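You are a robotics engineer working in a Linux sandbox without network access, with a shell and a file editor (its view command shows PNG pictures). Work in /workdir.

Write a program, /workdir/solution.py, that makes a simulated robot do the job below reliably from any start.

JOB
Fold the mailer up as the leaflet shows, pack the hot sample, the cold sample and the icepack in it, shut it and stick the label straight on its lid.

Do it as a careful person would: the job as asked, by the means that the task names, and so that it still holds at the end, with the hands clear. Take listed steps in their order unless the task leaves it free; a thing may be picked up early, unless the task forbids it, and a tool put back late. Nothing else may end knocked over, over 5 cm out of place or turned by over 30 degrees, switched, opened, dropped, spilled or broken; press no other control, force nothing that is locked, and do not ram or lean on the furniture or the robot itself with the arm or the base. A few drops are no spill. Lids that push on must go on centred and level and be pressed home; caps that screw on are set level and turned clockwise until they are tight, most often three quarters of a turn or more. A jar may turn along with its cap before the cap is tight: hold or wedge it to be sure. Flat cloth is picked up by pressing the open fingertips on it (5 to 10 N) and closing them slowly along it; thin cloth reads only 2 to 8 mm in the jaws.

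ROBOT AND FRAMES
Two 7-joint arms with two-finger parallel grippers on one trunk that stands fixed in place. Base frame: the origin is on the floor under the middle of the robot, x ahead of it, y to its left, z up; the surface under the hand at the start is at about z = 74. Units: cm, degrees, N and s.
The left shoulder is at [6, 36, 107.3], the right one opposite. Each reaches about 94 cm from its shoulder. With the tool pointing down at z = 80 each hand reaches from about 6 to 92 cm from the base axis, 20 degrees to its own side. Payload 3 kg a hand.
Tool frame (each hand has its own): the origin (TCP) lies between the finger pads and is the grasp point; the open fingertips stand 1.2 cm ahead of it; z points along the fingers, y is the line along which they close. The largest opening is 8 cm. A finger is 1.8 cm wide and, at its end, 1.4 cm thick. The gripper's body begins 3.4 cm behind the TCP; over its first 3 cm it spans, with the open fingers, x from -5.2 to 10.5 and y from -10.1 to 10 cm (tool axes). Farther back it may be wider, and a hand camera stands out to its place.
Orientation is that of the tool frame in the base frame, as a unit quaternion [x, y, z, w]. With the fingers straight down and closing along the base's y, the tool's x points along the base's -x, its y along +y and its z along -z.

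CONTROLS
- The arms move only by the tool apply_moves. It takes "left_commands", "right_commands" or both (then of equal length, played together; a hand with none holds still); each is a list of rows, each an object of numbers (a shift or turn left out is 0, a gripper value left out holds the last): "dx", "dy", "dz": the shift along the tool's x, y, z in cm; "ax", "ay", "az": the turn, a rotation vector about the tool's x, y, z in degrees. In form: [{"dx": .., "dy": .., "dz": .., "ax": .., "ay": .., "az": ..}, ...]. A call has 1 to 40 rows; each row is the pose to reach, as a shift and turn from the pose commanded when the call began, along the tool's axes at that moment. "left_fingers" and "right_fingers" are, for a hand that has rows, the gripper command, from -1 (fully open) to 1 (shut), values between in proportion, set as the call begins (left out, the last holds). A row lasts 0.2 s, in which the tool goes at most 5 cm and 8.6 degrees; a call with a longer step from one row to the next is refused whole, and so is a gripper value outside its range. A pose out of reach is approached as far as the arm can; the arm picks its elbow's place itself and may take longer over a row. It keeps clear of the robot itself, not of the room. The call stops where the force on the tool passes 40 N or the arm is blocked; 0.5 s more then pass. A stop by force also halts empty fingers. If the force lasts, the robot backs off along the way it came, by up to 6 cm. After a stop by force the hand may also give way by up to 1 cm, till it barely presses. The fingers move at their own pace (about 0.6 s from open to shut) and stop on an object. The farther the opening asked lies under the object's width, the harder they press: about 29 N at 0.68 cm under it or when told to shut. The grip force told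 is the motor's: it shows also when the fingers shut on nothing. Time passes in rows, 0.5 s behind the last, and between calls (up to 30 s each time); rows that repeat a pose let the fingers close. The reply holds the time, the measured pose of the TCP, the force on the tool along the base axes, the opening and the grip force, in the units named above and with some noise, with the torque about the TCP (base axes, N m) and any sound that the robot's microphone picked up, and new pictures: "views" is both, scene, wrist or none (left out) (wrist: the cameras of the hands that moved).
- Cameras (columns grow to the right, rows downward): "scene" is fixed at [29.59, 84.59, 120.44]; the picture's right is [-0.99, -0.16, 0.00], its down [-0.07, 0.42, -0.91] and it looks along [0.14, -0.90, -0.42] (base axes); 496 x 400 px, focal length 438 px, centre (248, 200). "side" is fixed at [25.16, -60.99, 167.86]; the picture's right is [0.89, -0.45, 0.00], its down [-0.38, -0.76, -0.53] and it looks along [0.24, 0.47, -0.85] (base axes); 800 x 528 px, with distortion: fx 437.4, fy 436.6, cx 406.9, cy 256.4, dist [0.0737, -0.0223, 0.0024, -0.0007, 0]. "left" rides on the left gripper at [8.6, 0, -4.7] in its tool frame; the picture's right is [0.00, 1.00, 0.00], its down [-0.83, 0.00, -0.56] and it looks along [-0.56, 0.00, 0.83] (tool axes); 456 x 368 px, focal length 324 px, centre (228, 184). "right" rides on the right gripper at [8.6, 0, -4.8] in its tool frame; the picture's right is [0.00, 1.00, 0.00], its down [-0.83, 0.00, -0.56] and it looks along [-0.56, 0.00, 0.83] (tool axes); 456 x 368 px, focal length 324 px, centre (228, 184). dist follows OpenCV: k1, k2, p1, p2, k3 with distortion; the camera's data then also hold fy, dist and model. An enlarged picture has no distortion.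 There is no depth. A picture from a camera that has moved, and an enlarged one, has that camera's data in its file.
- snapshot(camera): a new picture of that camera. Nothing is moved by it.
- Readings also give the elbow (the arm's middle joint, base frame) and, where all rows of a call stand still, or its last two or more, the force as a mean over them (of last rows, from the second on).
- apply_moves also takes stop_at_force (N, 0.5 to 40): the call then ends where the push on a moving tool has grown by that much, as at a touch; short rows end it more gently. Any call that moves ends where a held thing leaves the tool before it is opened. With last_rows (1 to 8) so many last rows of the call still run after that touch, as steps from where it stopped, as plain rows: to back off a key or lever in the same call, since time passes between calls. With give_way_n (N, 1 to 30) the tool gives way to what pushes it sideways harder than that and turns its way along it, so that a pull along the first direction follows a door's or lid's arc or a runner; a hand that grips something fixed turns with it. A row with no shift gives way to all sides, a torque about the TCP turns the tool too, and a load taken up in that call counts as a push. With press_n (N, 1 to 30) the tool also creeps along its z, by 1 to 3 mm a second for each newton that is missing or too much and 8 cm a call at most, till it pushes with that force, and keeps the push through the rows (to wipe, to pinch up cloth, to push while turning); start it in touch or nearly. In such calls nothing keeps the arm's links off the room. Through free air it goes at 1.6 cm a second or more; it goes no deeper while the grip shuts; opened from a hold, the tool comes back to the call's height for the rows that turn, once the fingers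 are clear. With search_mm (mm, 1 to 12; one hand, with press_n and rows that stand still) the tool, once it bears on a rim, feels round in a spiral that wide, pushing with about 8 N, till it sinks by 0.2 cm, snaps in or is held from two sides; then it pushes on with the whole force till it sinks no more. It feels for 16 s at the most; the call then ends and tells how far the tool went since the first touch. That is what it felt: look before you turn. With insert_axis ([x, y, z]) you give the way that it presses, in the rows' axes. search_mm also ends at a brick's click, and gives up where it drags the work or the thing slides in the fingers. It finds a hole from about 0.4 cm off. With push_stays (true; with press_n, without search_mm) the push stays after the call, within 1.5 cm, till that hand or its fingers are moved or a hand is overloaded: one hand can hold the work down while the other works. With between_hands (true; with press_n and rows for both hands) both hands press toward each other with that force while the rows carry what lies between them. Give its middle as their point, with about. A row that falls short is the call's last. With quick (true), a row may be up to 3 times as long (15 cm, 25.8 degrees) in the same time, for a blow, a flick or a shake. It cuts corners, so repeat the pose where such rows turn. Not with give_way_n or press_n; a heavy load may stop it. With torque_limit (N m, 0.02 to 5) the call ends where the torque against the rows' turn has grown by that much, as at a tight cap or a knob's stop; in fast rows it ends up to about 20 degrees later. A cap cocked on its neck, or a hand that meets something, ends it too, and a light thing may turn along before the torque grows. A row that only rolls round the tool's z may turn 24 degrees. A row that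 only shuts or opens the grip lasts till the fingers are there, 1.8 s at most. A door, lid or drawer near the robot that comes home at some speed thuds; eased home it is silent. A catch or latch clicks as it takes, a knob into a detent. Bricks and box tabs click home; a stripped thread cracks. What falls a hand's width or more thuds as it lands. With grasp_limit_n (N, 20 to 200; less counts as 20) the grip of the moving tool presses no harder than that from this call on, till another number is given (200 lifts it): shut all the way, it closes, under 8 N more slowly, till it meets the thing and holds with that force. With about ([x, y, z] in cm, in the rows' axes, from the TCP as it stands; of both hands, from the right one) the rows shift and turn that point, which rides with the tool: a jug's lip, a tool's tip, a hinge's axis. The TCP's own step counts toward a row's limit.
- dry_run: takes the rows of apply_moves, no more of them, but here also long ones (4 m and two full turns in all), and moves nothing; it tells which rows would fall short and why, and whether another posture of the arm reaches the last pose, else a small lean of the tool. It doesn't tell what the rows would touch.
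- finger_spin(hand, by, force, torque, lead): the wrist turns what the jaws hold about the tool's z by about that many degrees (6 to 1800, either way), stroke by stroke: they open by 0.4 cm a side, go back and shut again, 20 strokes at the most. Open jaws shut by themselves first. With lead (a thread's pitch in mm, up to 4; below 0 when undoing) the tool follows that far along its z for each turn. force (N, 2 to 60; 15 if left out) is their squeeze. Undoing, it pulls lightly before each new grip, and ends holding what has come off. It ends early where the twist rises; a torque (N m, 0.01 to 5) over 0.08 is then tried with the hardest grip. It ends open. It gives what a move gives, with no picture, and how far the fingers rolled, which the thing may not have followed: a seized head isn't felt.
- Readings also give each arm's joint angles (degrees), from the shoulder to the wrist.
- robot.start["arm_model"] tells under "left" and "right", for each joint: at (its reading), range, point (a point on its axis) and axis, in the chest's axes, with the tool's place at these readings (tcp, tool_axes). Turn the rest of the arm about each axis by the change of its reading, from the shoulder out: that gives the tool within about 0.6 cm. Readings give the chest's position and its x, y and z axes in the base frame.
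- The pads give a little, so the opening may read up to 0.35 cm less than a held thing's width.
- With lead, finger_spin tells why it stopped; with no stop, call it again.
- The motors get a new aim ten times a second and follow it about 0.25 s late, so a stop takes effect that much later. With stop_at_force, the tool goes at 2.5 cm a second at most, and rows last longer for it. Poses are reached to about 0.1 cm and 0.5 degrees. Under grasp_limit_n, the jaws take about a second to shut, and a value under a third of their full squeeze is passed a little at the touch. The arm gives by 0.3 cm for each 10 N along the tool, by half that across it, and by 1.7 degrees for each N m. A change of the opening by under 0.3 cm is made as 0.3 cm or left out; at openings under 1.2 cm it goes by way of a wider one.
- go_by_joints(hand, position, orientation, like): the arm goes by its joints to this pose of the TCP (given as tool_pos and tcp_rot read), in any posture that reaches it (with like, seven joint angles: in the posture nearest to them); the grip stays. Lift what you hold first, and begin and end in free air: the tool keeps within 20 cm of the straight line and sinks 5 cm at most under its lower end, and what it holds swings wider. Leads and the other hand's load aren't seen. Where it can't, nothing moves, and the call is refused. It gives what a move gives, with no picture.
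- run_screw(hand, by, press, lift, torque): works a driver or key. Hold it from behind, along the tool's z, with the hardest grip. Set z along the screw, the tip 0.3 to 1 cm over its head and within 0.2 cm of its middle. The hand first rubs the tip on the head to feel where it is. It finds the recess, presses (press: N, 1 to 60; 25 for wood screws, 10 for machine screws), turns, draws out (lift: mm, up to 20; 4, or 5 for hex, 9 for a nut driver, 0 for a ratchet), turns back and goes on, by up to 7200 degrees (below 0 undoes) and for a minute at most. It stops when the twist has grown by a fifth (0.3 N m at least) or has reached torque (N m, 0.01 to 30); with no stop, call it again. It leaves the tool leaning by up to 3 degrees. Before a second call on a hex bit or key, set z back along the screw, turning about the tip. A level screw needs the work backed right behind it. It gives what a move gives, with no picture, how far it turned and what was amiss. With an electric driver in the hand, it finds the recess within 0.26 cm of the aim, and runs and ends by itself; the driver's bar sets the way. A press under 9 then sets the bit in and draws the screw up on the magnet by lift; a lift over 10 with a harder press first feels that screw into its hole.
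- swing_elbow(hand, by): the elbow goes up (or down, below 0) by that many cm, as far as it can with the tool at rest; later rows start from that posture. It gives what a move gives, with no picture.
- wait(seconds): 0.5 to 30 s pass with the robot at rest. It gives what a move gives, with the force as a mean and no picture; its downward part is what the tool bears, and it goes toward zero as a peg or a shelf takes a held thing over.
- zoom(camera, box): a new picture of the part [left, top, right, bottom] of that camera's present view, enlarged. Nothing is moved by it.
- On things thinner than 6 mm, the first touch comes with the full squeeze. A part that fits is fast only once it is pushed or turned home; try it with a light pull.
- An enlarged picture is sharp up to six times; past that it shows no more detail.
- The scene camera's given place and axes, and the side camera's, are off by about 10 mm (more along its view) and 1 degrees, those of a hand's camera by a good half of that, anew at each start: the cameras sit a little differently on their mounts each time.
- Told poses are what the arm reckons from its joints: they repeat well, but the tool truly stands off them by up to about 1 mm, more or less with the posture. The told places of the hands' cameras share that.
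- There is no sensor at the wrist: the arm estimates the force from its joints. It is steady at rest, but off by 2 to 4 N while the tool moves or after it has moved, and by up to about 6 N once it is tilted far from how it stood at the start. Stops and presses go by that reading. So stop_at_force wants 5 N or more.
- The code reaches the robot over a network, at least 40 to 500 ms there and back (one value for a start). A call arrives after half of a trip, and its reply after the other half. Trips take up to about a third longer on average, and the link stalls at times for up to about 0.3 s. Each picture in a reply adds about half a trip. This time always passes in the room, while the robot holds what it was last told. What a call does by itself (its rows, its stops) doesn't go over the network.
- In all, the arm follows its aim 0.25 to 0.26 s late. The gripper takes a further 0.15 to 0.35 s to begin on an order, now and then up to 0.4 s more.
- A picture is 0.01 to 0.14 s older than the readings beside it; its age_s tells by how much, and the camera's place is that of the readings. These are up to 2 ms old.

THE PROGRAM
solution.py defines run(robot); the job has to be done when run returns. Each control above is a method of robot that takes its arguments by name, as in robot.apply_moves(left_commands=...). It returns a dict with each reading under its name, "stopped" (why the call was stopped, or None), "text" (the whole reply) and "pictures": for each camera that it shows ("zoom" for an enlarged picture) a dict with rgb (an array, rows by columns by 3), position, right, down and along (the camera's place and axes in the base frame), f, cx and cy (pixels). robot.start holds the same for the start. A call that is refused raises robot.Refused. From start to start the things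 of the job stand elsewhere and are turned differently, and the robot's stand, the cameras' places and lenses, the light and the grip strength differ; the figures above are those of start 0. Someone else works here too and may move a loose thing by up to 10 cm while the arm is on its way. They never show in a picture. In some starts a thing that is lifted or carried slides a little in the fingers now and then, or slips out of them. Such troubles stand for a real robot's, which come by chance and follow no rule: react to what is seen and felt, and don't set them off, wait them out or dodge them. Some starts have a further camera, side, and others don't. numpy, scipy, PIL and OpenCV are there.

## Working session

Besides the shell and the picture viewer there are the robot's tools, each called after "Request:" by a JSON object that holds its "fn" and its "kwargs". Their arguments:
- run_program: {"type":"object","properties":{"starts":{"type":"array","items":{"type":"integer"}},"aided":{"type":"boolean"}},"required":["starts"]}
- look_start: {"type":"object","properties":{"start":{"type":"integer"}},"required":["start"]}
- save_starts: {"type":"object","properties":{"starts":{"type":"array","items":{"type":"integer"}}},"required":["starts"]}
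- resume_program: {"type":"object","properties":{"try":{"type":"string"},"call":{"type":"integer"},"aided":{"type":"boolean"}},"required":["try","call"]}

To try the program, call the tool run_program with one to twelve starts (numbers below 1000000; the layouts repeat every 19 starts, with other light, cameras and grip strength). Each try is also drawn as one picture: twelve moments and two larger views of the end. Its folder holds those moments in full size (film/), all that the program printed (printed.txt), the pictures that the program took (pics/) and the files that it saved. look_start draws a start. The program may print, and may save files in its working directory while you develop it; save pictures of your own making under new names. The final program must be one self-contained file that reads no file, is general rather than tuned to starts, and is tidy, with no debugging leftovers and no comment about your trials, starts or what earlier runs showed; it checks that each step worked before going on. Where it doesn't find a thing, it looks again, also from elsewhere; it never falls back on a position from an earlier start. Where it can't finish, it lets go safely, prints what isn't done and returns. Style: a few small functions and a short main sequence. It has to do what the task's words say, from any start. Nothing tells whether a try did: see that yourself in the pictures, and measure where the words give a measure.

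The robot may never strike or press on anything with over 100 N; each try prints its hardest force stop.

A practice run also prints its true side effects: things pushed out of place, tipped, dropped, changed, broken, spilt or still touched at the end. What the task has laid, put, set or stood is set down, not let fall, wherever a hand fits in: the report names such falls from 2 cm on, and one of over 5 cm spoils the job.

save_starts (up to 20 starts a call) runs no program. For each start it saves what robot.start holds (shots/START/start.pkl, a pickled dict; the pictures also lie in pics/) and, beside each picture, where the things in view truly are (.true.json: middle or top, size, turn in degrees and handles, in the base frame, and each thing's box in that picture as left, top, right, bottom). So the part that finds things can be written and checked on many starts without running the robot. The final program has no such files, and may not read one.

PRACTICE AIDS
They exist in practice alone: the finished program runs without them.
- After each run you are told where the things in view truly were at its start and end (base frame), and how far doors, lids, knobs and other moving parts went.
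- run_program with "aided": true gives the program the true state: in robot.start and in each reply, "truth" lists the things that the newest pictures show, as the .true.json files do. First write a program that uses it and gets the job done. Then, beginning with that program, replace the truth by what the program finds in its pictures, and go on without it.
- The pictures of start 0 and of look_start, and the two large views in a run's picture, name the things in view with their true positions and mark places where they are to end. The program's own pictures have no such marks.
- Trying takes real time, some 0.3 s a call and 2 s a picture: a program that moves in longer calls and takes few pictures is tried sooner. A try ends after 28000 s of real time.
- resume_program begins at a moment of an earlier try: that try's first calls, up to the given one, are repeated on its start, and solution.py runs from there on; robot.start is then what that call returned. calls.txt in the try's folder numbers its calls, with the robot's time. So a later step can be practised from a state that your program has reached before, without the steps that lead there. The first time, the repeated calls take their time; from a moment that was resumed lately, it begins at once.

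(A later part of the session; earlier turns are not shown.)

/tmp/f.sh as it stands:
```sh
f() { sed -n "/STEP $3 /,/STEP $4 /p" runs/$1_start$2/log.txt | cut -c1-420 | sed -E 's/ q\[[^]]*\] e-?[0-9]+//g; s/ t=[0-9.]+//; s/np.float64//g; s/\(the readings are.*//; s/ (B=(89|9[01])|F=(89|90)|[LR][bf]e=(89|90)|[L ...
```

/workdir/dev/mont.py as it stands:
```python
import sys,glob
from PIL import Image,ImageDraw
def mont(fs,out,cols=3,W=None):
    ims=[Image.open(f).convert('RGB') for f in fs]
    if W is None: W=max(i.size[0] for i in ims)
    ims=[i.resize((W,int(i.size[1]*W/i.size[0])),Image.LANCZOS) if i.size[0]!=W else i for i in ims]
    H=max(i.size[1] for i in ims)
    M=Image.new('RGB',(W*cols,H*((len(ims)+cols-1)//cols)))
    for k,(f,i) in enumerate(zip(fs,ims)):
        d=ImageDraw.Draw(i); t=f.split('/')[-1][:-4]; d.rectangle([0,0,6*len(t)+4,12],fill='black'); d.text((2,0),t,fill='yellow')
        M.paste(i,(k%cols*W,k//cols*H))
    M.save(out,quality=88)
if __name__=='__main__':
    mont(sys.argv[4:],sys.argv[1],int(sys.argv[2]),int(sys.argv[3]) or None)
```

```bash
cd /workdir; . /tmp/f.sh; f 097 5 1 3; echo; f 097 3 2 3
```

```text
STEP 1 fold up the front and back walls call=31 box[0.1 0.7 0.1] -0.2 tilt0 B=60 ((33.5), (43.0), (-3.0))
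34 make_room:653 L* F[0, 0, 3] o0.26/27 R F[0, 1, 1] o0.0/21 B=60 box[-1.   1.2  0.2] 0.8 tilt0 
35 make_room:654 L* F[-2, 2, 11] o0.26/27 R F[0, 1, 1] o0.0/21 B=60 box[-0.9  1.2  0.1] 0.8 tilt0 
36 regroup:217 L F[-2, 2, 14] o0.26/27 R* F[1, 0, 0] o0.0/21 B=60 box[0.1 0.7 0.1] 0.0 tilt0 
37 fold_back_ear:685 L F[-2, 2, 12] o0.26/27 R* F[0, 0, 1] o3.0/0 box[0.1 0.7 0.1] 0.0 tilt0 
38 fold_back_ear:686 L F[-1, 2, 10] o0.26/27 R* F[-1, -2, 0] o3.04/0 B=60 Rbe=140 box[0.2 0.8 0.1] 1.0 tilt0 
39 fold_back_ear:687 L F[0, 2, 9] o0.26/27 R* F[-1, 1, 0] o3.0/0 B=60 Rbe=71 box[0.2 0.8 0.1] 1.0 tilt0 
40 fold_front_ear:698 L F[-1, 2, 9] o0.26/26 R* F[1, -2, 0] o0.0/21 B=61 Rbe=71 Rfe=151 box[0.2 0.8 0.1] 1.0 tilt0 
41 fold_front_ear:699 L F[0, 2, 8] o0.26/27 R* F[2, 0, 0] o0.0/21 Rbe=71 Rfe=77 box[0.2 0.8 0.1] 1.0 tilt0 
42 park:670 L F[0, 2, 8] o0.26/27 R* F[-1, 0, -1] o0.0/21 B=61 Rfe=77 box[0.2 0.8 0.1] 1.0 tilt0 
STEP 2 fold in the right ears call=42 box[0.2 0.8 0.1] 1.0 tilt0 B=61 Rfe=77 ((33.5), (42.0), (-2.5))
45 make_room:653 L* F[-1, 1, 3] o0.26/27 R F[-1, -1, -1] o0.0/22 B=61 Rfe=77 box[0.1 0.8 0.2] 0.0 tilt0 
46 make_room:654 L* F[-2, 2, 9] o0.26/27 R F[-1, -1, -1] o0.0/21 B=61 Rfe=77 box[0.1 0.8 0.1] 0.0 tilt0 
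47 regroup:217 L F[-2, 2, 9] o0.26/26 R* F[0, 0, 1] o0.0/20 B=61 Rfe=77 box[0.1 0.7 0.1] 0.0 tilt0 
48 hand_over:661 L F[-1, 1, 9] o0.26/27 R* F[0, -1, 1] o2.51/0 B=61 Rbe=71 Rfe=77 box[0.1 0.7 0.1] 0.0 tilt0 
49 hand_over:662 L F[-2, 2, 11] o0.26/27 R* F[0, -1, 1] o2.51/0 B=61 Rbe=71 Rfe=77 box[0.1 0.7 0.1] 0.0 tilt0 
50 hand_over:663 L F[-2, 2, 11] o0.26/26 R* F[0, 0, 2] o2.51/0 B=61 Rbe=71 Rfe=77 box[0.1 0.7 0.1] 0.0 tilt0 
51 pinch:210 L F[-2, 2, 12] o0.26/27 R* F[2, 0, 1] o0.3/27 B=61 Rbe=71 Rfe=77 box[0.1 0.7 0.1] 0.0 tilt0 
52 hand_over:665 L* F[-1, 0, 0] o2.48/0 R F[0, -2, 2] o0.3/27 B=61 Rbe=71 Rfe=77 box[0.1 0.7 0.2] 0.0 tilt0 
53 park:670 L* F[1, 2, -1] o2.48/0 R F[0, -1, 2] o0.3/28 B=61 Rbe=71 Rfe=77 box[0.1 0.7 0.2] 0.0 tilt0 
  54 fold_left_ears:715 L F[1, 2, 0] o2.48/0 R* F[-1, -2, 11] o0.3/26 B=61 Rbe=71 Rfe=77 box[0.1 0.7 0.1] 0.0 tilt0 
55 regroup:217 L* F[0, 0, -1] o2.48/0 R F[-1, -2, 12] o0.3/27 B=61 Rbe=71 Rfe=77 box[0.1 0.7 0.1] 0.0 tilt0 
56 fold_back_ear:685 L* F[0, 1, 1] o2.97/0 R F[-1, -2, 12] o0.3/27 Rbe=71 Rfe=77 box[0.1 0.7 0.1] 0.0 tilt0 
57 fold_back_ear:686 L* F[-2, 1, 3] o2.97/0 R F[-1, -2, 11] o0.26/28 B=60 Lbe=154 Rbe=70 Rfe=77 box[0.1 0.6 0.1] 0.0 tilt0 
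58 fold_back_ear:687 L* F[0, 2, 1] o2.97/0 R F[0, -2, 9] o0.26/27 B=60 Lbe=80 Rbe=70 Rfe=77 box[0.1 0.6 0.1] 0.0 tilt0 
59 fold_front_ear:698 L* F[5, 35, 4] o0.0/21 R F[-3, -30, 3] o0.59/27 F=91 Lbe=79 Lfe=99 Rbe=70 Rfe=77 box[ 0.9 -4.5  0.1] -13.0 tilt0 
60 fold_front_ear:699 L* F[-1, -1, 0] o0.0/22 R F[0, -1, 2] o0.26/26 Lbe=78 Lfe=52 Rbe=70 Rfe=77 box[ 0.1 -1.7  0.2] 0.0 tilt0 
61 park:670 L* F[0, 0, 1] o0.0/21 R F[-1, -2, 2] o0.26/27 B=62 Lbe=78 Lfe=52 Rbe=70 Rfe=77 box[ 0.1 -1.7  0.2] 0.0 tilt0 
STEP 3 fold in the left ears call=61 box[ 0.1 -1.7  0.2] 0.0 tilt0 B=62 Lbe=78 Lfe=52 Rbe=70 Rfe=77 ((33.5), (42.0), (-2.5))

STEP 2 fold in the right ears call=42 box[0.  0.4 0.1] 0.0 tilt0 B=65 Rfe=77 ((33.5), (42.0), (0.5))
45 make_room:653 L* F[1, 1, 2] o0.29/21 R F[2, -1, -1] o0.0/17 B=65 F=88 Rfe=77 box[ 0.  -0.1  0.3] 0.0 tilt1 
46 make_room:654 L* F[0, -1, 1] o0.29/22 R F[1, -1, -1] o0.0/17 B=65 Rfe=77 box[ 0.  -0.1  0.2] 0.0 tilt0 
47 regroup:217 L F[0, -1, 4] o0.29/21 R* F[-1, -2, 0] o0.0/17 B=65 Rfe=77 box[0.  0.4 0.2] 0.0 tilt0 
48 hand_over:661 L F[1, -1, 2] o0.29/22 R* F[2, -1, -2] o2.51/0 B=65 Rbe=74 Rfe=77 box[0.  0.4 0.2] 0.0 tilt0 
49 hand_over:662 L F[1, -1, 3] o0.29/21 R* F[-1, -2, 0] o2.51/0 B=65 Rbe=74 Rfe=77 box[0.  0.4 0.2] 0.0 tilt0 
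50 hand_over:663 L F[1, 0, 3] o0.29/21 R* F[0, -2, 1] o2.51/0 B=65 Rbe=74 Rfe=77 box[0.  0.4 0.2] 0.0 tilt0 
51 pinch:210 L F[2, 0, 2] o0.29/20 R* F[-1, -2, 1] o0.29/21 B=65 Rbe=74 Rfe=77 box[0.  0.4 0.2] 0.0 tilt0 
52 hand_over:665 L* F[0, 0, -1] o2.49/0 R F[2, 0, 1] o0.29/21 B=65 Rbe=74 Rfe=77 box[0.1 0.4 0.2] 0.0 tilt0 
53 park:670 L* F[0, -1, 0] o2.49/0 R F[1, -1, 0] o0.29/21 B=65 Rbe=74 Rfe=77 box[0.1 0.4 0.2] 0.0 tilt0 
  54 fold_left_ears:715 L F[0, -1, 0] o2.49/0 R* F[-1, -2, 11] o0.29/22 B=65 Rbe=74 Rfe=77 box[0.1 0.4 0.1] 0.0 tilt0 
55 regroup:217 L* F[1, 0, 0] o2.49/0 R F[-1, -1, 12] o0.29/21 B=65 Rbe=74 Rfe=77 box[0.1 0.4 0.1] 0.0 tilt0 
56 fold_back_ear:685 L* F[1, 1, 0] o2.97/0 R F[-1, -1, 11] o0.29/21 Rbe=74 Rfe=77 box[0.1 0.4 0.1] 0.0 tilt0 
57 fold_back_ear:686 L* F[-1, -1, 2] o2.97/0 R F[0, -2, 9] o0.29/20 B=62 Lbe=153 Rbe=74 Rfe=77 box[0.1 0.4 0.1] 0.0 tilt0 
58 fold_back_ear:687 L* F[2, -1, 0] o2.97/0 R F[0, -2, 9] o0.29/21 B=62 Lbe=80 Rbe=74 Rfe=77 box[0.1 0.4 0.1] 0.0 tilt0 
59 fold_front_ear:698 L* F[5, 28, 3] o0.0/16 R F[-3, -26, -1] o0.88/22 B=63 F=91 Lbe=79 Lfe=4 Rbe=74 Rfe=76 box[ 1.2 -5.   0.2] -19.0 tilt0 
60 fold_front_ear:699 L* F[0, 0, 0] o0.0/16 R F[0, -2, 0] o0.29/21 B=63 F=88 Lbe=79 Lfe=7 Rbe=74 Rfe=76 box[ 0.2 -1.9  0.2] -1.0 tilt1 
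61 park:670 L* F[0, 0, -1] o0.0/16 R F[1, -2, -1] o0.29/21 B=63 F=88 Lbe=79 Lfe=7 Rbe=74 Rfe=76 box[ 0.2 -1.9  0.2] 0.0 tilt1 
STEP 3 fold in the left ears call=61 box[ 0.2 -1.9  0.2] 0.0 tilt1 B=63 F=88 Lbe=79 Lfe=7 Rbe=74 Rfe=76 ((33.5), (42.0), (0.0))
```

```bash
cd /workdir; ls runs/097_start3/pics | sed -n 1,80p | tr '\n' ' '; ls runs/097_start3/; grep -n "" runs/097_start3/calls.txt | sed -n 56,64p | cut -c1-250; . /tmp/f.sh; f 097 0 2 3 | tail -6; f 097 7 2 3 | tail -5;  f 097 4 2 3 | tail -5;  f 097 8 2 3 | tail -5; f 097 1 2 3 | tail -5
```

```text
000_left.json 000_left.png 000_right.json 000_right.png 000_scene.json 000_scene.png 000_side.json 000_side.png 001_side.json 001_side.png 003_left.json 003_left.png 004_right.json 004_right.png 007_left.json 007_left.png 008_right.json 008_right.png 009_scene.json 009_scene.png 010_side.json 010_side.png 014_left.json 014_left.png 015_right.json 015_right.png 024_left.json 024_left.png 025_right.json 025_right.png 027_left.json 027_left.png 028_right.json 028_right.png 034_left.json 034_left.png 042_scene.json 042_scene.png 043_side.json 043_side.png 048_right.json 048_right.png 049_right.json 049_right.png 051_right.json 051_right.png 052_right.json 052_right.png 054_right.json 054_right.png 056_scene.json 056_scene.png 057_side.json 057_side.png 065_right.json 065_right.png 072_left.json 072_left.png 073_left.json 073_left.png 075_left.json 075_left.png 076_left.json 076_left.png 078_left.json 078_left.png 080_scene.json 080_scene.png 081_side.json 081_side.png 086_right.json 086_right.png 087_left.json 087_left.png 088_left.json 088_left.png 090_left.json 090_left.png 090_right.json 090_right.png calls.txt
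film
film.png
log.txt
pics
printed.txt
solution.py
steps.pkl
56:56 121.0 s apply_moves
57:57 128.1 s apply_moves
58:58 130.5 s apply_moves
59:59 135.6 s apply_moves
60:60 137.8 s apply_moves
61:61 139.9 s apply_moves
62:62 140.2 s snapshot
63:63 140.7 s snapshot
64:64 142.5 s go_by_joints
57 fold_back_ear:686 L* F[-2, 0, 1] o2.97/0 R F[-1, 0, 10] o0.28/29 B=62 Lbe=153 Rbe=76 Rfe=77 box[0.1 0.3 0.1] 0.0 tilt0 
58 fold_back_ear:687 L* F[0, -1, -1] o2.97/0 R F[-1, 0, 10] o0.28/30 B=61 Lbe=80 Rbe=76 Rfe=77 box[0.1 0.3 0.1] 0.0 tilt0 
59 fold_front_ear:698 L* F[0, 0, 2] o0.0/22 R F[0, -1, 9] o0.28/29 B=62 Lbe=80 Lfe=156 Rbe=76 Rfe=77 box[0.3 0.1 0.1] -1.0 tilt0 
60 fold_front_ear:699 L* F[-1, -1, -1] o0.0/23 R F[1, -2, 9] o0.28/29 Lbe=80 Lfe=81 Rbe=76 Rfe=77 box[0.2 0.2 0.1] -1.0 tilt0 
61 park:670 L* F[1, -1, 0] o0.0/23 R F[0, -1, 10] o0.28/29 B=62 Lfe=81 Rbe=76 Rfe=77 box[0.2 0.2 0.1] -1.0 tilt0 
STEP 3 fold in the left ears call=61 box[0.2 0.2 0.1] -1.0 tilt0 B=62 Lfe=81 Rbe=76 Rfe=77 ((23.5), (42.0), (-4.0))
58 fold_back_ear:687 L* F[0, 1, -3] o2.97/0 R F[-3, 1, 7] o0.28/29 B=60 Lbe=77 Rbe=73 Rfe=77 box[0.1 0.2 0.1] 0.0 tilt0 
59 fold_front_ear:698 L* F[1, 2, -2] o0.0/22 R F[-3, 0, 8] o0.3/29 B=61 Lbe=77 Lfe=155 Rbe=73 Rfe=77 box[0.3 0.  0.1] -1.0 tilt0 
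60 fold_front_ear:699 L* F[0, 1, -1] o0.0/23 R F[-3, 0, 8] o0.3/30 Lbe=77 Lfe=78 Rbe=73 Rfe=77 box[0.2 0.  0.1] -1.0 tilt0 
61 park:670 L* F[0, -1, -2] o0.0/23 R F[-3, 0, 7] o0.3/29 B=61 Lfe=78 Rbe=73 Rfe=77 box[0.2 0.  0.1] 0.0 tilt0 
STEP 3 fold in the left ears call=61 box[0.2 0.  0.1] 0.0 tilt0 B=61 Lfe=78 Rbe=73 Rfe=77 ((28.5), (42.0), (0.0))
68 fold_back_ear:687 L* F[0, 2, -1] o2.97/0 R F[3, -2, 7] o0.28/24 B=62 Lbe=80 Rbe=75 Rfe=78 box[0.1 0.3 0.1] 0.0 tilt0 
69 fold_front_ear:698 L* F[2, 33, 2] o0.0/18 R F[0, -30, 1] o0.56/24 B=64 Lbe=80 Lfe=102 Rbe=75 Rfe=77 box[ 0.8 -4.6  0.2] -11.0 tilt0 
70 fold_front_ear:699 L* F[0, 2, -2] o0.0/18 R F[3, -2, 0] o0.38/24 B=64 Lbe=79 Lfe=54 Rbe=75 Rfe=77 box[ 0.3 -2.7  0.2] -5.0 tilt0 
71 park:670 L* F[-1, 0, -1] o0.0/19 R F[2, -1, 0] o0.38/24 B=64 Lbe=79 Lfe=54 Rbe=75 Rfe=77 box[ 0.3 -2.7  0.2] -5.0 tilt0 
STEP 3 fold in the left ears call=71 box[ 0.3 -2.7  0.2] -5.0 tilt0 B=64 Lbe=79 Lfe=54 Rbe=75 Rfe=77 ((23.5), (42.0), (0.0))
58 fold_back_ear:687 L* F[0, 0, -2] o2.98/0 R F[-1, 0, 4] o0.29/21 B=60 Lbe=77 Rbe=73 Rfe=76 box[0.1 0.2 0.2] 0.0 tilt0 
59 fold_front_ear:698 L* F[1, 30, 1] o0.0/16 R F[-3, -30, 2] o0.57/21 B=63 Lbe=76 Lfe=102 Rbe=73 Rfe=76 box[ 0.7 -4.5  0.2] -11.0 tilt0 
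60 fold_front_ear:699 L* F[0, 0, -1] o0.0/16 R F[0, 0, 0] o0.27/21 B=62 Lbe=76 Lfe=53 Rbe=73 Rfe=76 box[ 0.  -2.   0.2] 0.0 tilt1 
61 park:670 L* F[-1, -1, -2] o0.0/16 R F[0, 0, 0] o0.27/21 B=62 Lbe=76 Lfe=53 Rbe=73 Rfe=76 box[ 0.  -2.   0.2] 0.0 tilt1 
STEP 3 fold in the left ears call=61 box[ 0.  -2.   0.2] 0.0 tilt0 B=62 Lbe=76 Lfe=53 Rbe=73 Rfe=76 ((23.5), (42.0), (0.0))
59 fold_back_ear:687 L* F[0, 0, 0] o2.96/0 R F[2, -4, 13] o0.3/21 B=62 Lbe=77 Rbe=75 Rfe=78 box[0.2 0.2 0.1] 0.0 tilt0 
60 fold_front_ear:698 L* F[-1, 1, 1] o0.0/16 R F[1, -6, 11] o0.34/21 B=62 F=88 Lbe=77 Lfe=159 Rbe=75 Rfe=78 box[ 0.6 -0.2  0.1] -3.0 tilt0 
61 fold_front_ear:699 L* F[0, 0, 0] o0.0/17 R F[3, -6, 11] o0.3/21 Lbe=77 Lfe=81 Rbe=75 Rfe=78 box[0.4 0.  0.1] -1.0 tilt0 
62 park:670 L* F[0, 0, 0] o0.0/17 R F[2, -5, 13] o0.3/21 B=62 Lfe=81 Rbe=75 Rfe=78 box[0.4 0.  0.1] -1.0 tilt0 
STEP 3 fold in the left ears call=62 box[0.4 0.  0.1] -1.0 tilt0 B=62 Lfe=81 Rbe=75 Rfe=78 ((33.5), (42.0), (-7.0))
```

```bash
cd /workdir; P=runs/097_start3/pics; python3 dev/mont.py /tmp/m.jpg 3 456 $P/075_left.png $P/076_left.png $P/078_left.png runs/097_start5/pics/075_left.png runs/097_start5/pics/076_left.png runs/097_start5/pics/078_left.png 2>&1 | tail -1; ls runs/097_start5/pics | sed -n 50,80p | tr '\n' ' '
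```

```text
FileNotFoundError: [Errno 2] No such file or directory: 'runs/097_start5/pics/076_left.png'
053_right.png 055_scene.json 055_scene.png 056_side.json 056_side.png 064_right.json 064_right.png 071_left.json 071_left.png 072_left.json 072_left.png 074_left.json 074_left.png 075_left.json 075_left.png 077_left.json 077_left.png 079_scene.json 079_scene.png 080_side.json 080_side.png 085_right.json 085_right.png 086_left.json 086_left.png 087_left.json 087_left.png 089_left.json 089_left.png 089_right.json 089_right.png 
```

```bash
cd /workdir; P=runs/097_start3/pics; Q=runs/097_start5/pics; python3 dev/mont.py /tmp/m.jpg 3 456 $P/075_left.png $P/076_left.png $P/078_left.png $Q/074_left.png $Q/075_left.png $Q/077_left.png 2>&1 | tail -1
```

```text
(no output)
```

View /tmp/m.jpg

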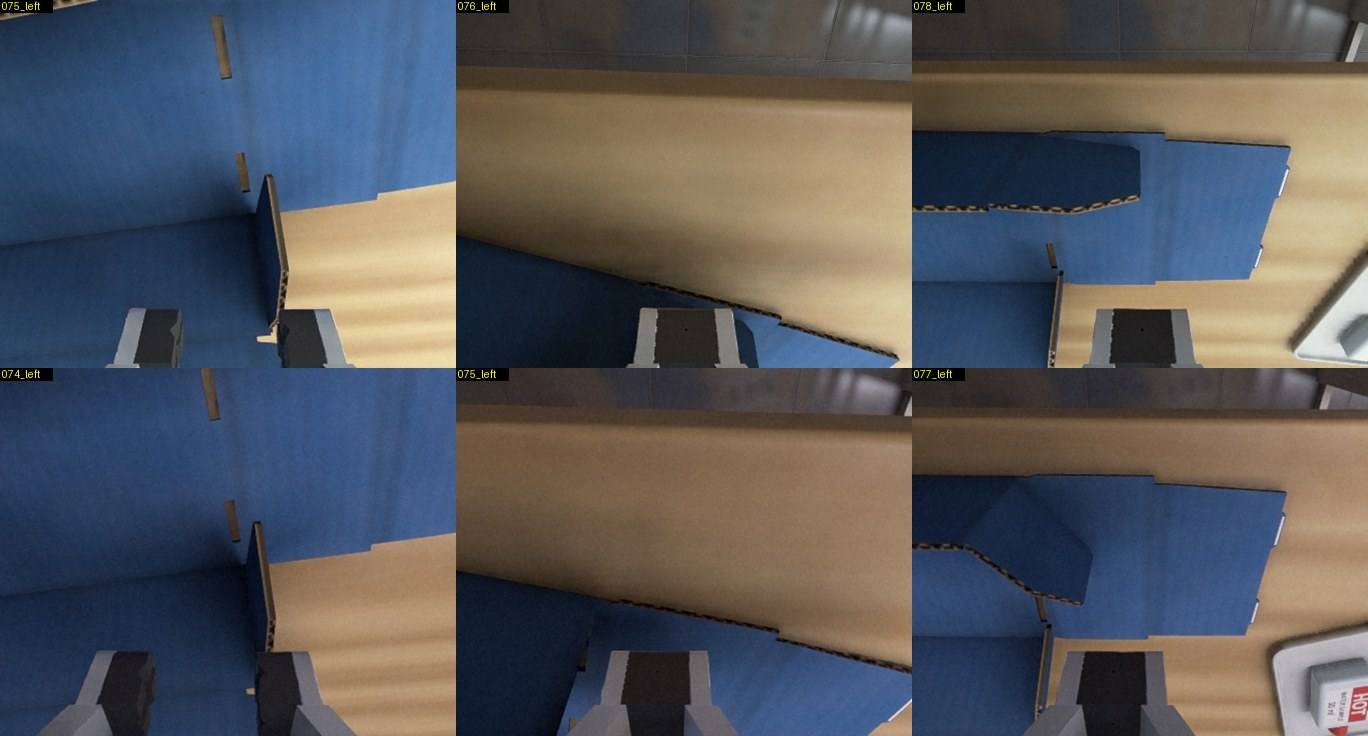

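```bash
cd /workdir; . /tmp/f.sh; f 097 9 4 7 | tail -32 | cut -c1-330; echo; f 097 6 5 7 | cut -c1-330
```

```text
95 pinch:210 L* F[2, 3, 2] o0.28/44 R F[-1, 0, 8] o0.28/44 F=88 Rbe=75 Rfe=76 box[-0.1  0.   0.1] 0.0 tilt89 
96 hand_over:665 L F[2, 1, 3] o0.28/44 R* F[0, 2, -3] o2.48/0 F=88 Rbe=75 Rfe=76 box[ 0.1 -0.1 -0. ] 0.0 tilt87 
  97 roll_right_side:828 L F[2, 1, 3] o0.28/45 R* F[1, 1, -3] o2.48/0 F=88 Rfe=76 box[ 0.1 -0.1 -0. ] 1.0 tilt87 
98 regroup:217 L F[2, 1, 3] o0.28/44 R* F[1, 1, -1] o2.48/0 F=88 Rbe=75 Rfe=76 box[ 0.1 -0.1 -0. ] 1.0 tilt87 
99 swing_flap_over:774 L* F[1, 1, 7] o0.28/44 R F[1, 1, -1] o2.48/0 F=86 Rbe=75 Rfe=76 box[ 0.  -0.1 -0. ] 1.0 tilt87 
100 swing_flap_over:775 L F[1, 1, 7] o0.28/44 R* F[0, -1, 0] o7.62/0 F=86 box[ 0.1 -0.1 -0. ] 1.0 tilt87 
101 swing_flap_over:776 L F[1, 2, 8] o0.28/44 R* F[0, -2, 0] o7.62/0 B=87 F=86 Rbe=85 Riw=6 Row=56 Rwt=7 box[ 0.3 -0.1 -0. ] 1.0 tilt87 
102 swing_flap_over:778 L* F[1, 3, 12] o0.28/44 R* F[0, -2, -1] o7.6/0 B=88 F=87 Riw=6 Rwt=8 box[ 0.3 -0.1 -0. ] 1.0 tilt87 
103 swing_flap_over:779 L F[0, 2, 12] o0.28/44 R* F[1, 0, -3] o7.62/0 F=87 Riw=11 Rwt=47 box[ 0.2 -0.1 -0. ] 1.0 tilt87 
104 squeeze_flap_in:785 L F[-1, 3, 13] o0.28/44 R* F[3, -5, -2] o7.68/2 F=87 Riw=11 Rwt=68 box[ 0.1  0.  -0. ] 1.0 tilt87 
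105 squeeze_flap_in:788 L F[0, 5, 14] o0.28/44 R* F[3, -4, -2] o6.6/2 F=87 Riw=12 box[ 0.1  0.1 -0. ] 1.0 tilt87 
106 squeeze_flap_in:788 L F[0, 5, 14] o0.28/44 R* F[3, -5, -3] o5.52/2 F=88 Riw=11 Rwt=96 box[ 0.1  0.1 -0. ] 1.0 tilt87 
107 squeeze_flap_in:788 L F[1, 2, 5] o0.28/44 R* F[1, -1, -2] o4.58/3 F=88 Riw=24 Rwt=100 box[ 0.1  0.2 -0. ] 0.0 tilt86 !!['stopped in row 2 (right hand): the held thing left the tool; the commanded pose is now the measured one']
108 squeeze_flap_in:788 L* F[0, 8, 14] o0.28/44 R* F[3, -2, 0] o4.58/3 F=88 Riw=24 Rwt=99 box[ 0.1  0.2 -0. ] 0.0 tilt87 
109 squeeze_flap_in:788 L F[-1, 5, 14] o0.28/44 R* F[5, 2, -4] o3.6/2 F=88 Riw=40 Rwt=100 box[ 0.1  0.1 -0. ] 0.0 tilt87 
110 squeeze_flap_in:788 L F[-1, 4, 13] o0.28/43 R* F[3, 2, -4] o2.84/1 F=88 Riw=53 Rwt=99 box[ 0.1  0.  -0. ] 0.0 tilt87 
111 squeeze_flap_in:788 L F[-1, 4, 13] o0.28/44 R* F[5, 2, -3] o2.16/15 F=88 Riw=62 Row=89 Rwt=98 box[ 0.1  0.  -0. ] 0.0 tilt87 
112 lock_flap:797 L* F[-1, 1, 16] o0.28/44 R* F[5, 5, -3] o1.8/36 B=88 F=88 Riw=78 Row=89 box[ 0.  -0.1 -0. ] 0.0 tilt87 
113 lock_flap:801 L F[2, 2, 16] o0.28/44 R* F[0, -1, 0] o0.92/44 B=88 F=88 Riw=104 Rwt=76 box[ 0.  0. -0.] -1.0 tilt88 
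114 lock_flap:805 L F[0, 5, 17] o0.28/44 R* F[3, -4, 2] o0.94/44 B=88 box[ 0.1  0.  -0. ] 0.0 tilt87 !!['heard: click, click']
115 lock_flap:805 L F[-2, 5, 16] o0.28/44 R* F[7, -7, 3] o1.08/44 B=88 box[ 0.  0. -0.] 0.0 tilt87 
116 lock_flap:805 L F[-2, 7, 17] o0.28/44 R* F[6, -12, 2] o1.2/44 B=88 Rwt=91 box[ 0.1  0.  -0. ] 0.0 tilt87 
117 lock_flap:807 L F[0, 6, 16] o0.28/44 R* F[2, 1, -3] o3.0/0 Riw=89 Rwt=90 box[ 0.  0. -0.] 0.0 tilt88 
118 lock_flap:808 L F[1, 5, 15] o0.28/44 R* F[-1, 1, -3] o3.0/0 Riw=89 Rwt=90 box[ 0.  0. -0.] 0.0 tilt88 
STEP 5 roll in the right side call=118 box[ 0.  0. -0.] 0.0 tilt88 Riw=89 Rwt=90 ((23.75), (31.6), (0.0))
  121 stand_up:835 L F[0, 6, 16] o0.28/44 R* F[1, 2, -2] o3.0/0 Riw=89 Rwt=90 box[ 0.  0. -0.] 0.0 tilt88 
122 regroup:217 L F[0, 3, 14] o0.28/44 R* F[0, 1, -2] o3.0/0 Riw=89 Rwt=90 box[ 0.  0. -0.] 0.0 tilt87 
  123 stand_up:838 L* F[-3, -3, 17] o0.28/44 R F[1, -1, 0] o3.0/0 Riw=89 Rwt=90 box[14.3 -0.3  0.2] 0.0 tilt1 
STEP 6 stand the box up call=123 box[-0.1 -0.1  0.2] 0.0 tilt1 Riw=89 Rwt=90 ((23.75), (46.0), (0.0))
  126 crease_tuck:898 L* F[1, 2, 2] o0.28/44 R* F[0, 0, 0] o3.0/0 Riw=89 box[-0.1  0.   0.2] 0.0 tilt0 !!['stopped in row 3 (left hand): the force on the tool passed its limit at 40 N 
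FAILED crease the tuck flap Trouble('stopped in row 3 (left hand): the force on the tool passed its limit at 40 N 
STEP 7 crease the tuck flap call=126 box[ 0.  -0.1  0.2] 0.0 tilt0 Riw=89 ((23.75), (46.0), (0.0))

STEP 5 roll in the right side call=121 box[-0.3  0.2 -0. ] 2.0 tilt88 ((33.5), (35.0), (0.0))
  124 stand_up:835 L F[-1, -5, 14] o0.29/37 R* F[-1, 0, -1] o2.99/0 box[-0.3  0.2 -0. ] 2.0 tilt88 
125 regroup:217 L F[-2, -4, 15] o0.29/37 R* F[0, -2, -1] o2.99/0 box[-0.3  0.2 -0. ] 2.0 tilt87 
  126 stand_up:838 L* F[2, -4, 13] o0.29/37 R F[1, 0, 0] o2.99/0 F=91 box[10.8  0.4  0.3] -1.0 tilt2 
STEP 6 stand the box up call=126 box[-0.1  0.5  0.3] -1.0 tilt2 ((33.5), (46.0), (0.0))
  129 crease_tuck:898 L* F[3, -5, 10] o0.29/37 R* F[1, -3, 1] o2.99/0 box[0.  0.5 0.3] -1.0 tilt1 
  130 crease_tuck:899 L F[4, 0, 4] o0.29/37 R* F[1, 0, -1] o6.01/0 box[0.  0.5 0.2] -1.0 tilt1 
131 pinch:210 L F[1, -1, 3] o0.29/37 R* F[0, 1, 0] o0.25/37 box[0.1 0.6 0.2] 0.0 tilt1 
  132 crease_tuck:901 L F[2, 1, 3] o0.29/37 R* F[2, -1, 6] o0.25/37 B=87 lid=-40 tuck=118 box[0.  0.6 0.2] -1.0 tilt0 
  133 crease_tuck:902 L F[2, 0, 1] o0.29/37 R* F[1, 0, 0] o0.25/37 B=88 lid=-32 tuck=69 box[0.  0.6 0.2] -1.0 tilt0 
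  134 crease_tuck:903 L F[2, -3, 2] o0.29/37 R* F[1, -1, 1] o5.0/0 lid=-19 tuck=61 box[-0.1  0.6  0.2] -1.0 tilt0 !!['stopped in row 4 (left hand): the force on the tool passed its limit at 40 N 
FAILED crease the tuck flap Trouble('stopped in row 4 (left hand): the force on the tool passed its limit at 40 N 
STEP 7 crease the tuck flap call=134 box[-0.1  0.7  0.2] -1.0 tilt0 lid=-19 tuck=61 ((33.5), (46.0), (0.0))
```

```bash
cd /workdir; . /tmp/f.sh; for s in 13 16 7 0; do echo == $s; f 097 $s 10 11 | cut -c1-260 | sed -E 's/ ?(Riw|Liw|Rwt|Lwt)=[0-9]+//g'; done; grep -h -i "hardest" runs/097_start*/printed.txt | head
```

```text
== 13
STEP 10 pack the icepack call=192 box[-0.1 -0.1  0.1] -0.4 tilt0 lid=-19 tuck=60 hot[ 0.4 -5.1  1.1]/-179/0 col[ 0.5 -0.4  1.1]/180/0 ice[0.3 5.1 1.1]/-180/0 ((33.5), (46.1), (-1.9))
195 regroup:217 L* F[-1, 1, 2] o5.04/0 R F[0, 0, -2] o7.98/0 tuck=60 box[-0.1 -0.1  0.1] -0.4 tilt0 
   fit [46.11 -1.9   0.39] 0.91 err[0.11 0.1  0.39]
198 regroup:217 L* F[-4, 4, 2] o5.04/0 R F[-1, 0, 0] o7.98/0 lid=-19 tuck=60 box[-0.1 -0.1  0.1] -0.4 tilt0 
199 regroup:217 L F[-3, 4, 0] o5.04/0 R* F[-4, -1, 2] o7.98/0 box[-0.1 -0.1  0.1] -0.4 tilt0 
  200 crease_wings:938 L* F[-5, 6, 0] o5.04/0 R* F[-2, -1, -2] o4.97/0 box[-0.1 -0.1  0.1] -0.4 tilt0 
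201 pinch:210 L* F[-4, 6, 0] o0.28/28 R* F[-2, -2, 0] o0.28/28 lid=-19 box[-0.  -0.1  0.2] -0.4 tilt0 
  202 crease_wings:940 L* F[-2, 4, 3] o0.28/28 R* F[-2, 0, 0] o0.28/28 Lwing=63 lid=-20 Rwing=60 box[-0.   0.1  0.2] -1.4 tilt0 
  203 crease_wings:941 L* F[-4, 4, 0] o4.92/0 R* F[-4, -1, 0] o4.9/0 Lwing=29 lid=-14 Rwing=28 box[-0.4  0.1  0.1] -1.4 tilt0 
  204 crease_wings:943 L* F[-5, 7, 1] o4.95/1 R* F[-4, -4, 1] o4.9/1 Lwing=122 lid=-17 Rwing=94 tuck=60 box[0.3 2.6 0.1] -5.4 tilt0 
  205 crease_wings:945 L* F[-1, 7, 2] o4.67/27 R* F[-6, -2, 0] o3.24/1 Lwing=126 lid=-18 Rwing=131 tuck=60 box[0.2 2.4 0.1] -8.4 tilt0 
  206 crease_wings:945 L* F[-3, 6, 5] o4.58/24 R* F[-6, 0, 3] o2.09/2 Lwing=128 lid=-17 Rwing=159 tuck=60 box[0.3 2.5 0.3] -10.4 tilt1 
  207 crease_wings:945 L* F[-2, 4, 7] o4.53/23 R* F[-6, -1, 3] o1.27/2 Lwing=129 lid=-16 Rwing=170 tuck=60 box[0.3 2.5 0.5] -10.4 tilt3 
  208 crease_wings:945 L* F[-2, 5, 7] o4.51/22 R* F[-6, -3, 7] o0.53/28 Lwing=129 lid=-13 Rwing=172 tuck=60 box[0.3 2.4 0.9] -9.4 tilt7 
FAILED crease the wings Trouble('the wings are not folded onto the lid') 
STEP 11 crease the wings call=208 box[0.3 2.4 0.9] -9.4 tilt7 Lwing=129 lid=-13 Rwing=172 tuck=60 hot[ 0.1 -2.5  1.8]/173/7 col[0.8 2.1 1.8]/172/7 ice[1.3 7.5 1.8]/172/7 ((33.5), (46.1), (-1.9))
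== 16
STEP 10 pack the icepack call=179 box[-0.1 -0.1  0.1] -0.2 tilt0 lid=-19 tuck=60 hot[ 0.2 -5.4  1.1]/-0/0 col[ 0.3 -0.5  1.1]/-0/0 ice[0.2 5.1 1.1]/-0/0 ((23.5), (46.1), (0.4))
182 regroup:217 L* F[0, 2, 2] o5.04/0 R F[-2, 0, 1] o8.0/0 tuck=60 box[-0.1 -0.1  0.1] -0.2 tilt0 
   fit [46.07  0.32  0.14] 0.97 err[0.07 0.02 0.14]
185 regroup:217 L* F[-1, 0, 2] o5.04/0 R F[-1, 0, -1] o8.0/0 lid=-19 tuck=60 box[-0.1 -0.   0.1] -0.1 tilt0 
186 regroup:217 L F[2, 2, 1] o5.04/0 R* F[-1, 1, 0] o8.0/0 box[-0.1 -0.   0.1] -0.1 tilt0 
  187 crease_wings:938 L* F[1, 3, 1] o5.04/0 R* F[-2, 1, 0] o5.0/0 box[-0.1 -0.   0.1] -0.1 tilt0 
188 pinch:210 L* F[1, 3, 1] o0.28/32 R* F[-2, 0, 0] o0.26/32 box[-0.1 -0.   0.1] -0.1 tilt0 
  189 crease_wings:940 L* F[0, 3, 2] o0.26/32 R* F[-2, -1, 0] o0.28/32 Lwing=62 Rwing=62 box[0.  0.1 0.2] -0.1 tilt0 
  190 crease_wings:941 L* F[0, 2, -1] o4.88/0 R* F[-2, 1, -3] o4.88/0 Lwing=29 Rwing=29 box[-0.6  0.3  0.1] 1.9 tilt0 
  191 crease_wings:943 L* F[1, 4, 0] o4.88/0 R* F[-3, -2, -2] o4.9/0 Lwing=94 lid=-18 Rwing=126 tuck=60 box[ 0.  -2.7  0.1] 5.9 tilt0 
  192 crease_wings:945 L* F[-2, 3, 0] o3.22/2 R* F[-1, -1, -1] o4.68/33 Lwing=132 lid=-19 Rwing=126 tuck=60 box[-0.1 -2.6  0.2] 8.9 tilt0 
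  193 crease_wings:945 L* F[-2, 2, -1] o2.06/2 R* F[0, -1, 2] o4.58/32 Lwing=162 lid=-16 Rwing=128 tuck=60 box[-0.2 -2.7  0.5] 10.9 tilt3 
  194 crease_wings:945 L* F[-4, 3, 2] o1.24/2 R* F[0, 0, 3] o4.52/32 Lwing=170 lid=-15 Rwing=129 tuck=60 box[-0.1 -2.7  0.7] 10.9 tilt5 
  195 crease_wings:945 L* F[-5, 2, 5] o0.5/32 R* F[2, 1, 4] o4.56/32 Lwing=172 lid=-10 Rwing=128 tuck=60 box[-0.2 -2.6  1.2] 8.9 tilt10 
FAILED crease the wings Trouble('the wings are not folded onto the lid') 
STEP 11 crease the wings call=195 box[-0.2 -2.6  1.2] 8.9 tilt10 Lwing=172 lid=-10 Rwing=128 tuck=60 hot[ 1.  -7.8  2.2]/8/10 col[ 0.3 -3.   2.1]/9/10 ice[-0.7  2.4  2.2]/9/10 ((23.5), (46.1), (0.3))
== 7
STEP 10 pack the icepack call=179 box[-0.1 -0.3  0.1] -0.8 tilt0 lid=-18 tuck=60 hot[ 0.3 -5.5  1.1]/-1/0 col[ 0.3 -0.4  1.1]/0/0 ice[0.1 5.  1.1]/0/0 ((28.5), (46.2), (0.4))
182 regroup:217 L* F[0, 1, -2] o5.06/0 R F[-1, 1, 0] o8.0/0 tuck=60 box[-0.1 -0.3  0.1] -0.8 tilt0 
   fit [46.19  0.32  0.79] 0.95 err[0.09 0.22 0.79]
185 regroup:217 L* F[0, 2, -1] o5.06/0 R F[-2, 1, 0] o8.0/0 lid=-18 tuck=60 box[-0.1 -0.2  0.1] -0.8 tilt0 
186 regroup:217 L F[1, 3, -1] o5.06/0 R* F[-5, 0, 1] o8.0/0 box[-0.1 -0.2  0.1] -0.8 tilt0 
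  187 crease_wings:938 L* F[0, 3, -1] o5.06/0 R* F[-4, 0, 1] o4.99/0 box[-0.1 -0.2  0.1] -0.8 tilt0 
188 pinch:210 L* F[0, 3, -1] o0.28/29 R* F[-4, 0, 2] o0.28/29 box[-0.2 -0.2  0.2] -0.8 tilt0 
  189 crease_wings:940 L* F[-1, 4, -1] o0.28/29 R* F[-1, 0, 1] o0.28/29 Lwing=63 lid=-20 Rwing=60 box[0.  0.1 0.2] -1.8 tilt0 
  190 crease_wings:941 L* F[0, 2, 0] o4.9/0 R* F[-4, 0, 1] o4.9/0 Lwing=30 Rwing=28 box[-0.4 -0.   0.1] -2.8 tilt0 
  191 crease_wings:943 L* F[-1, 8, 1] o4.92/1 R* F[-4, -3, 0] o4.9/0 Lwing=130 lid=-17 Rwing=94 tuck=60 box[-0.1  2.6  0.1] -5.8 tilt0 
  192 crease_wings:945 L* F[4, 5, 2] o4.3/29 R* F[-7, -1, 2] o3.24/1 Lwing=134 lid=-18 Rwing=133 tuck=60 box[-0.1  2.3  0.1] -7.8 tilt0 
  193 crease_wings:945 L* F[2, 4, 7] o4.16/27 R* F[-7, 0, 1] o2.09/2 Lwing=136 lid=-19 Rwing=160 tuck=60 box[0.1 2.4 0.2] -9.8 tilt0 
  194 crease_wings:945 L* F[2, 6, -1] o1.01/1 R* F[-5, -2, 2] o1.22/1 Lwing=170 lid=-23 Rwing=163 tuck=60 box[-0.7  1.1  0.3] -1.8 tilt1 !!['stopped in row 3 (left hand): the held thing left the tool; the commanded pose is now the measured one']
  195 crease_wings:945 L* F[2, 4, -1] o1.03/2 R* F[-5, -1, 2] o1.22/0 Lwing=170 lid=-23 Rwing=161 tuck=60 box[-0.8  1.1  0.3] -0.8 tilt1 
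  196 crease_wings:945 L* F[0, 4, 1] o0.78/22 R* F[-5, -1, 3] o0.53/29 Lwing=172 lid=-20 Rwing=172 tuck=60 box[-0.4  1.   0.3] -0.8 tilt1 
STEP 11 crease the wings call=196 box[-0.4  1.   0.2] -0.8 tilt1 Lwing=172 lid=-20 Rwing=172 tuck=60 hot[-0.1 -4.1  1.2]/-2/1 col[0.  1.  1.2]/0/1 ice[-0.4  6.4  1.3]/1/1 ((28.5), (46.2), (0.3))
== 0
STEP 10 pack the icepack call=178 box[-0.1 -0.1  0.1] -0.0 tilt0 lid=-19 tuck=61 hot[ 0.3 -5.4  1.1]/-179/0 col[ 0.3 -0.5  1.1]/179/0 ice[0.2 5.1 1.1]/-180/0 ((23.5), (46.1), (0.6))
181 regroup:217 L* F[0, -1, -1] o5.11/0 R F[1, 1, 1] o8.01/0 tuck=61 box[-0.1 -0.1  0.1] -0.0 tilt0 
   fit [46.15  0.4  -0.03] 0.71 err[ 0.15 -0.1  -0.03]
184 regroup:217 L* F[0, -2, 2] o5.11/0 R F[1, 0, 0] o8.01/0 lid=-19 tuck=61 box[-0.2  0.1  0.1] 0.0 tilt0 
185 regroup:217 L F[0, -1, 2] o5.11/0 R* F[0, 2, 1] o8.01/0 box[-0.2  0.1  0.1] 0.0 tilt0 
  186 crease_wings:938 L* F[0, 0, 3] o5.11/0 R* F[1, 2, 1] o5.0/0 box[-0.2  0.1  0.1] 0.0 tilt0 
187 pinch:210 L* F[0, 0, 3] o0.28/29 R* F[1, 2, 2] o0.28/29 lid=-19 box[-0.1  0.   0.1] 0.0 tilt0 
  188 crease_wings:940 L* F[2, 0, -1] o0.28/29 R* F[2, 1, 3] o0.28/29 Lwing=62 lid=-20 Rwing=61 box[-0.1  0.   0.2] 0.0 tilt0 
  189 crease_wings:941 L* F[0, 0, 2] o4.9/0 R* F[1, 2, 1] o4.93/0 Lwing=29 lid=-15 Rwing=29 box[-0.5  0.1  0.1] 1.0 tilt0 
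  190 crease_wings:943 L* F[0, 2, 3] o4.9/0 R* F[0, 0, 1] o4.93/0 Lwing=109 lid=-18 Rwing=135 tuck=61 box[-0.6 -1.4  0.2] 2.0 tilt0 
  191 crease_wings:945 L* F[-1, 2, 2] o3.22/0 R* F[2, -1, 1] o3.15/2 Lwing=126 lid=-21 Rwing=146 tuck=61 box[-0.4 -1.3  0.2] 2.0 tilt0 
  192 crease_wings:945 L* F[0, 0, 1] o1.85/2 R* F[1, 2, 0] o1.85/1 Lwing=149 lid=-20 Rwing=159 tuck=61 box[-0.2 -0.7  0.2] 0.0 tilt0 
  193 crease_wings:945 L* F[0, 0, 1] o1.23/2 R* F[1, 1, 2] o1.15/2 Lwing=161 lid=-20 Rwing=168 tuck=61 box[-0.2 -0.6  0.1] 0.0 tilt0 
  194 crease_wings:945 L* F[0, 1, 1] o0.53/29 R* F[0, 1, 2] o0.73/30 Lwing=172 lid=-20 Rwing=172 tuck=61 box[-0.2 -0.7  0.1] 0.0 tilt0 
STEP 11 crease the wings call=194 box[-0.2 -0.7  0.1] 0.0 tilt0 Lwing=172 lid=-20 Rwing=172 tuck=61 hot[ 0.3 -6.   1.1]/-179/0 col[ 0.3 -1.2  1.1]/180/0 ice[0.  4.4 1.1]/-178/0 ((23.5), (46.2), (0.4))
```

```bash
cd /workdir; . /tmp/f.sh; for s in 0; do echo == $s; f 097 $s 9 10 | cut -c1-260 | sed -E 's/ ?(Riw|Liw|Rwt|Lwt)=[0-9]+//g'; done; echo; f 097 1 12 15 | cut -c1-200 | sed -E 's/ ?(Riw|Liw|Rwt|Lwt|Lwing|Rwing|lid|tuck)=[0-9]+//g; s/ L F\[[^]]*\] o[0-9.]+\/[0-9]+//'; ls runs/097_start1/pics | tail -42 | grep png | tr '\n' ' '
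```

```text
== 0
STEP 9 pack the cold sample call=163 box[-0.1 -0.2  0.1] -0.0 tilt0 lid=-19 tuck=61 hot[ 0.3 -5.4  1.1]/-179/0 col[0.2 0.1 1.1]/179/0 ((23.5), (46.1), (0.6))
  166 pack:859 L F[-1, -1, -1] o4.62/0 R* F[1, 1, 0] o8.01/0 lid=-19 tuck=61 box[-0.1 -0.2  0.1] -0.0 tilt0 
167 search:546 L* F[-1, -1, 0] o8.01/0 R F[0, 1, 0] o8.01/0 lid=-19 tuck=61 box[-0.1 -0.2  0.1] -0.0 tilt0 
   find icepack [33.94 35.81 65.  ] 0.83 err[-0.06 -0.09  1.  ]
  169 pack:867 L* F[-1, -1, 0] o6.19/0 R F[-1, 1, -1] o8.01/0 tuck=61 box[-0.1 -0.2  0.1] -0.0 tilt0 
   find icepack [33.94 35.94 63.  ] 0.92 err[-0.06  0.04 -1.  ]
  171 pack:871 L* F[-1, 0, 1] o6.19/0 R F[0, 1, 0] o8.01/0 tuck=61 box[-0.1 -0.2  0.1] -0.0 tilt0 
  172 pack:872 L* F[-1, 0, 2] o6.19/0 R F[-1, 0, 1] o8.01/0 tuck=61 box[-0.1 -0.2  0.1] -0.0 tilt0 
  173 pack:873 L* F[-1, 0, 1] o4.41/28 R F[-1, 0, 1] o8.01/0 tuck=61 box[-0.1 -0.2  0.1] -0.0 tilt0 
  174 pack:877 L* F[-1, 0, -1] o4.41/29 R F[1, 1, 0] o8.01/0 tuck=61 box[-0.1 -0.2  0.1] -0.0 tilt0 
   fit [46.13  0.59  0.  ] 0.68 err[0.13 0.19 0.  ]
176 put_in:851 L* F[-1, -1, -1] o4.41/29 R F[0, 1, -1] o8.01/0 lid=-19 box[-0.1 -0.2  0.1] -0.0 tilt0 
177 put_in:852 L* F[-2, 1, 5] o4.41/29 R F[0, 1, 0] o8.01/0 lid=-19 box[-0.1 -0.2  0.1] -0.0 tilt0 
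178 put_in:853 L* F[0, -1, -2] o5.11/0 R F[1, 1, -1] o8.01/0 lid=-19 tuck=61 box[-0.1 -0.1  0.1] -0.0 tilt0 
STEP 10 pack the icepack call=178 box[-0.1 -0.1  0.1] -0.0 tilt0 lid=-19 tuck=61 hot[ 0.3 -5.4  1.1]/-179/0 col[ 0.3 -0.5  1.1]/179/0 ice[0.2 5.1 1.1]/-180/0 ((23.5), (46.1), (0.6))

STEP 12 shut the lid call=223 box[-0.1  0.   0.1] 0.7 tilt0 hot[-0.4 -5.   1.1]/-0/0 col[-0.1 -0.3  1.1]/1/0 ice[-0.1  5.3  1.1]/1/0 ((33.5), (46.9), (-1.8))
226 search:546 R* F[0, 0, 0] o7.98/0  
   find label [ 56.66 -38.43 161.  ] 0.85 err[ 0.06 -0.13  1.  ]
  228 peel_label:1036 R* F[-1, 1, 1] o4.37/0  
   find label [ 56.87 -38.34 -19.  ] 0.91 err[ 0.27 -0.04  1.  ]
  230 peel_label:1041 R* F[1, 0, 0] o4.37/0  
  231 peel_label:1042 R* F[1, 0, 0] o4.37/0  
  232 peel_label:1044 R* F[1, 0, 1] o2.77/0  
  233 peel_label:1044 R* F[1, 2, 0] o1.29/0  
  234 peel_label:1044 R* F[3, 0, -1] o0.04/21  
  235 peel_label:1045 R* F[0, 0, 1] o0.04/21  
  236 peel_label:1046 R* F[2, 2, 1] o0.04/21  
  238 peel_label:1049 R* F[1, 1, 0] o0.04/21  
STEP 13 peel off the label call=238  ((33.5), (46.9), (-1.8))
  241 stick_label:1062 R* F[3, 0, 0] o0.04/21  
   fit [46.9  -1.81 -0.78] 1.0 err[ 0.1  -0.01 -0.78]
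  243 stick_label:1071 R* F[1, -1, 0] o0.04/21  
  244 stick_label:1073 R* F[1, -2, 0] o0.04/20  
  245 stick_label:1074 R* F[1, 2, 0] o4.14/0  
  246 stick_label:1075 R* F[0, -4, 10] o4.1/0  
  247 stick_label:1077 R* F[4, 0, 6] o5.59/1  
  248 stick_label:1077 R* F[4, 3, 6] o6.8/1  
  249 stick_label:1077 R* F[4, 1, 7] o8.02/0  
  250 stick_label:1078 R* F[2, 0, 0] o8.02/0  
STEP 14 stick the label on call=250  lab[ 0.5 -1.3  6.4]/-85/2 ((33.5), (46.9), (-1.8))
253 regroup:217 R* F[2, 0, 0] o8.02/0  
  254 press_label:1090 R* F[2, 1, 0] o0.0/16  
  255 press_label:1091 R* F[2, 1, -1] o0.0/16  
  256 press_label:1090 R* F[2, 1, -1] o0.0/15  
  257 press_label:1091 R* F[3, 0, -1] o0.0/16  
  258 press_label:1090 R* F[1, 0, -1] o0.0/15  
  259 press_label:1091 R* F[1, 0, -2] o0.0/15  
  260 press_label:1092 R* F[2, 1, -1] o8.02/0  
   fit [47.39 -1.8  -2.26] 0.77 err[ 0.59 -0.   -2.26]
   find label [47.48 -3.24  4.74] 0.91 err[ 0.08 -0.14  0.74]
FAILED press the label on Trouble('the label does not lie straight on the lid') 
STEP 15 press the label on call=264  lab[ 0.1 -1.3  6.4]/-84/2 ((33.5), (47.4), (-1.8))
251_right.png 252_left.png 252_right.png 255_left.png 256_left.png 257_scene.png 258_side.png 260_right.png 262_right.png 270_right.png 272_scene.png 273_side.png 275_left.png 284_scene.png 285_side.png 294_left.png 295_right.png 296_left.png 297_right.png 298_scene.png 299_side.png 
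```

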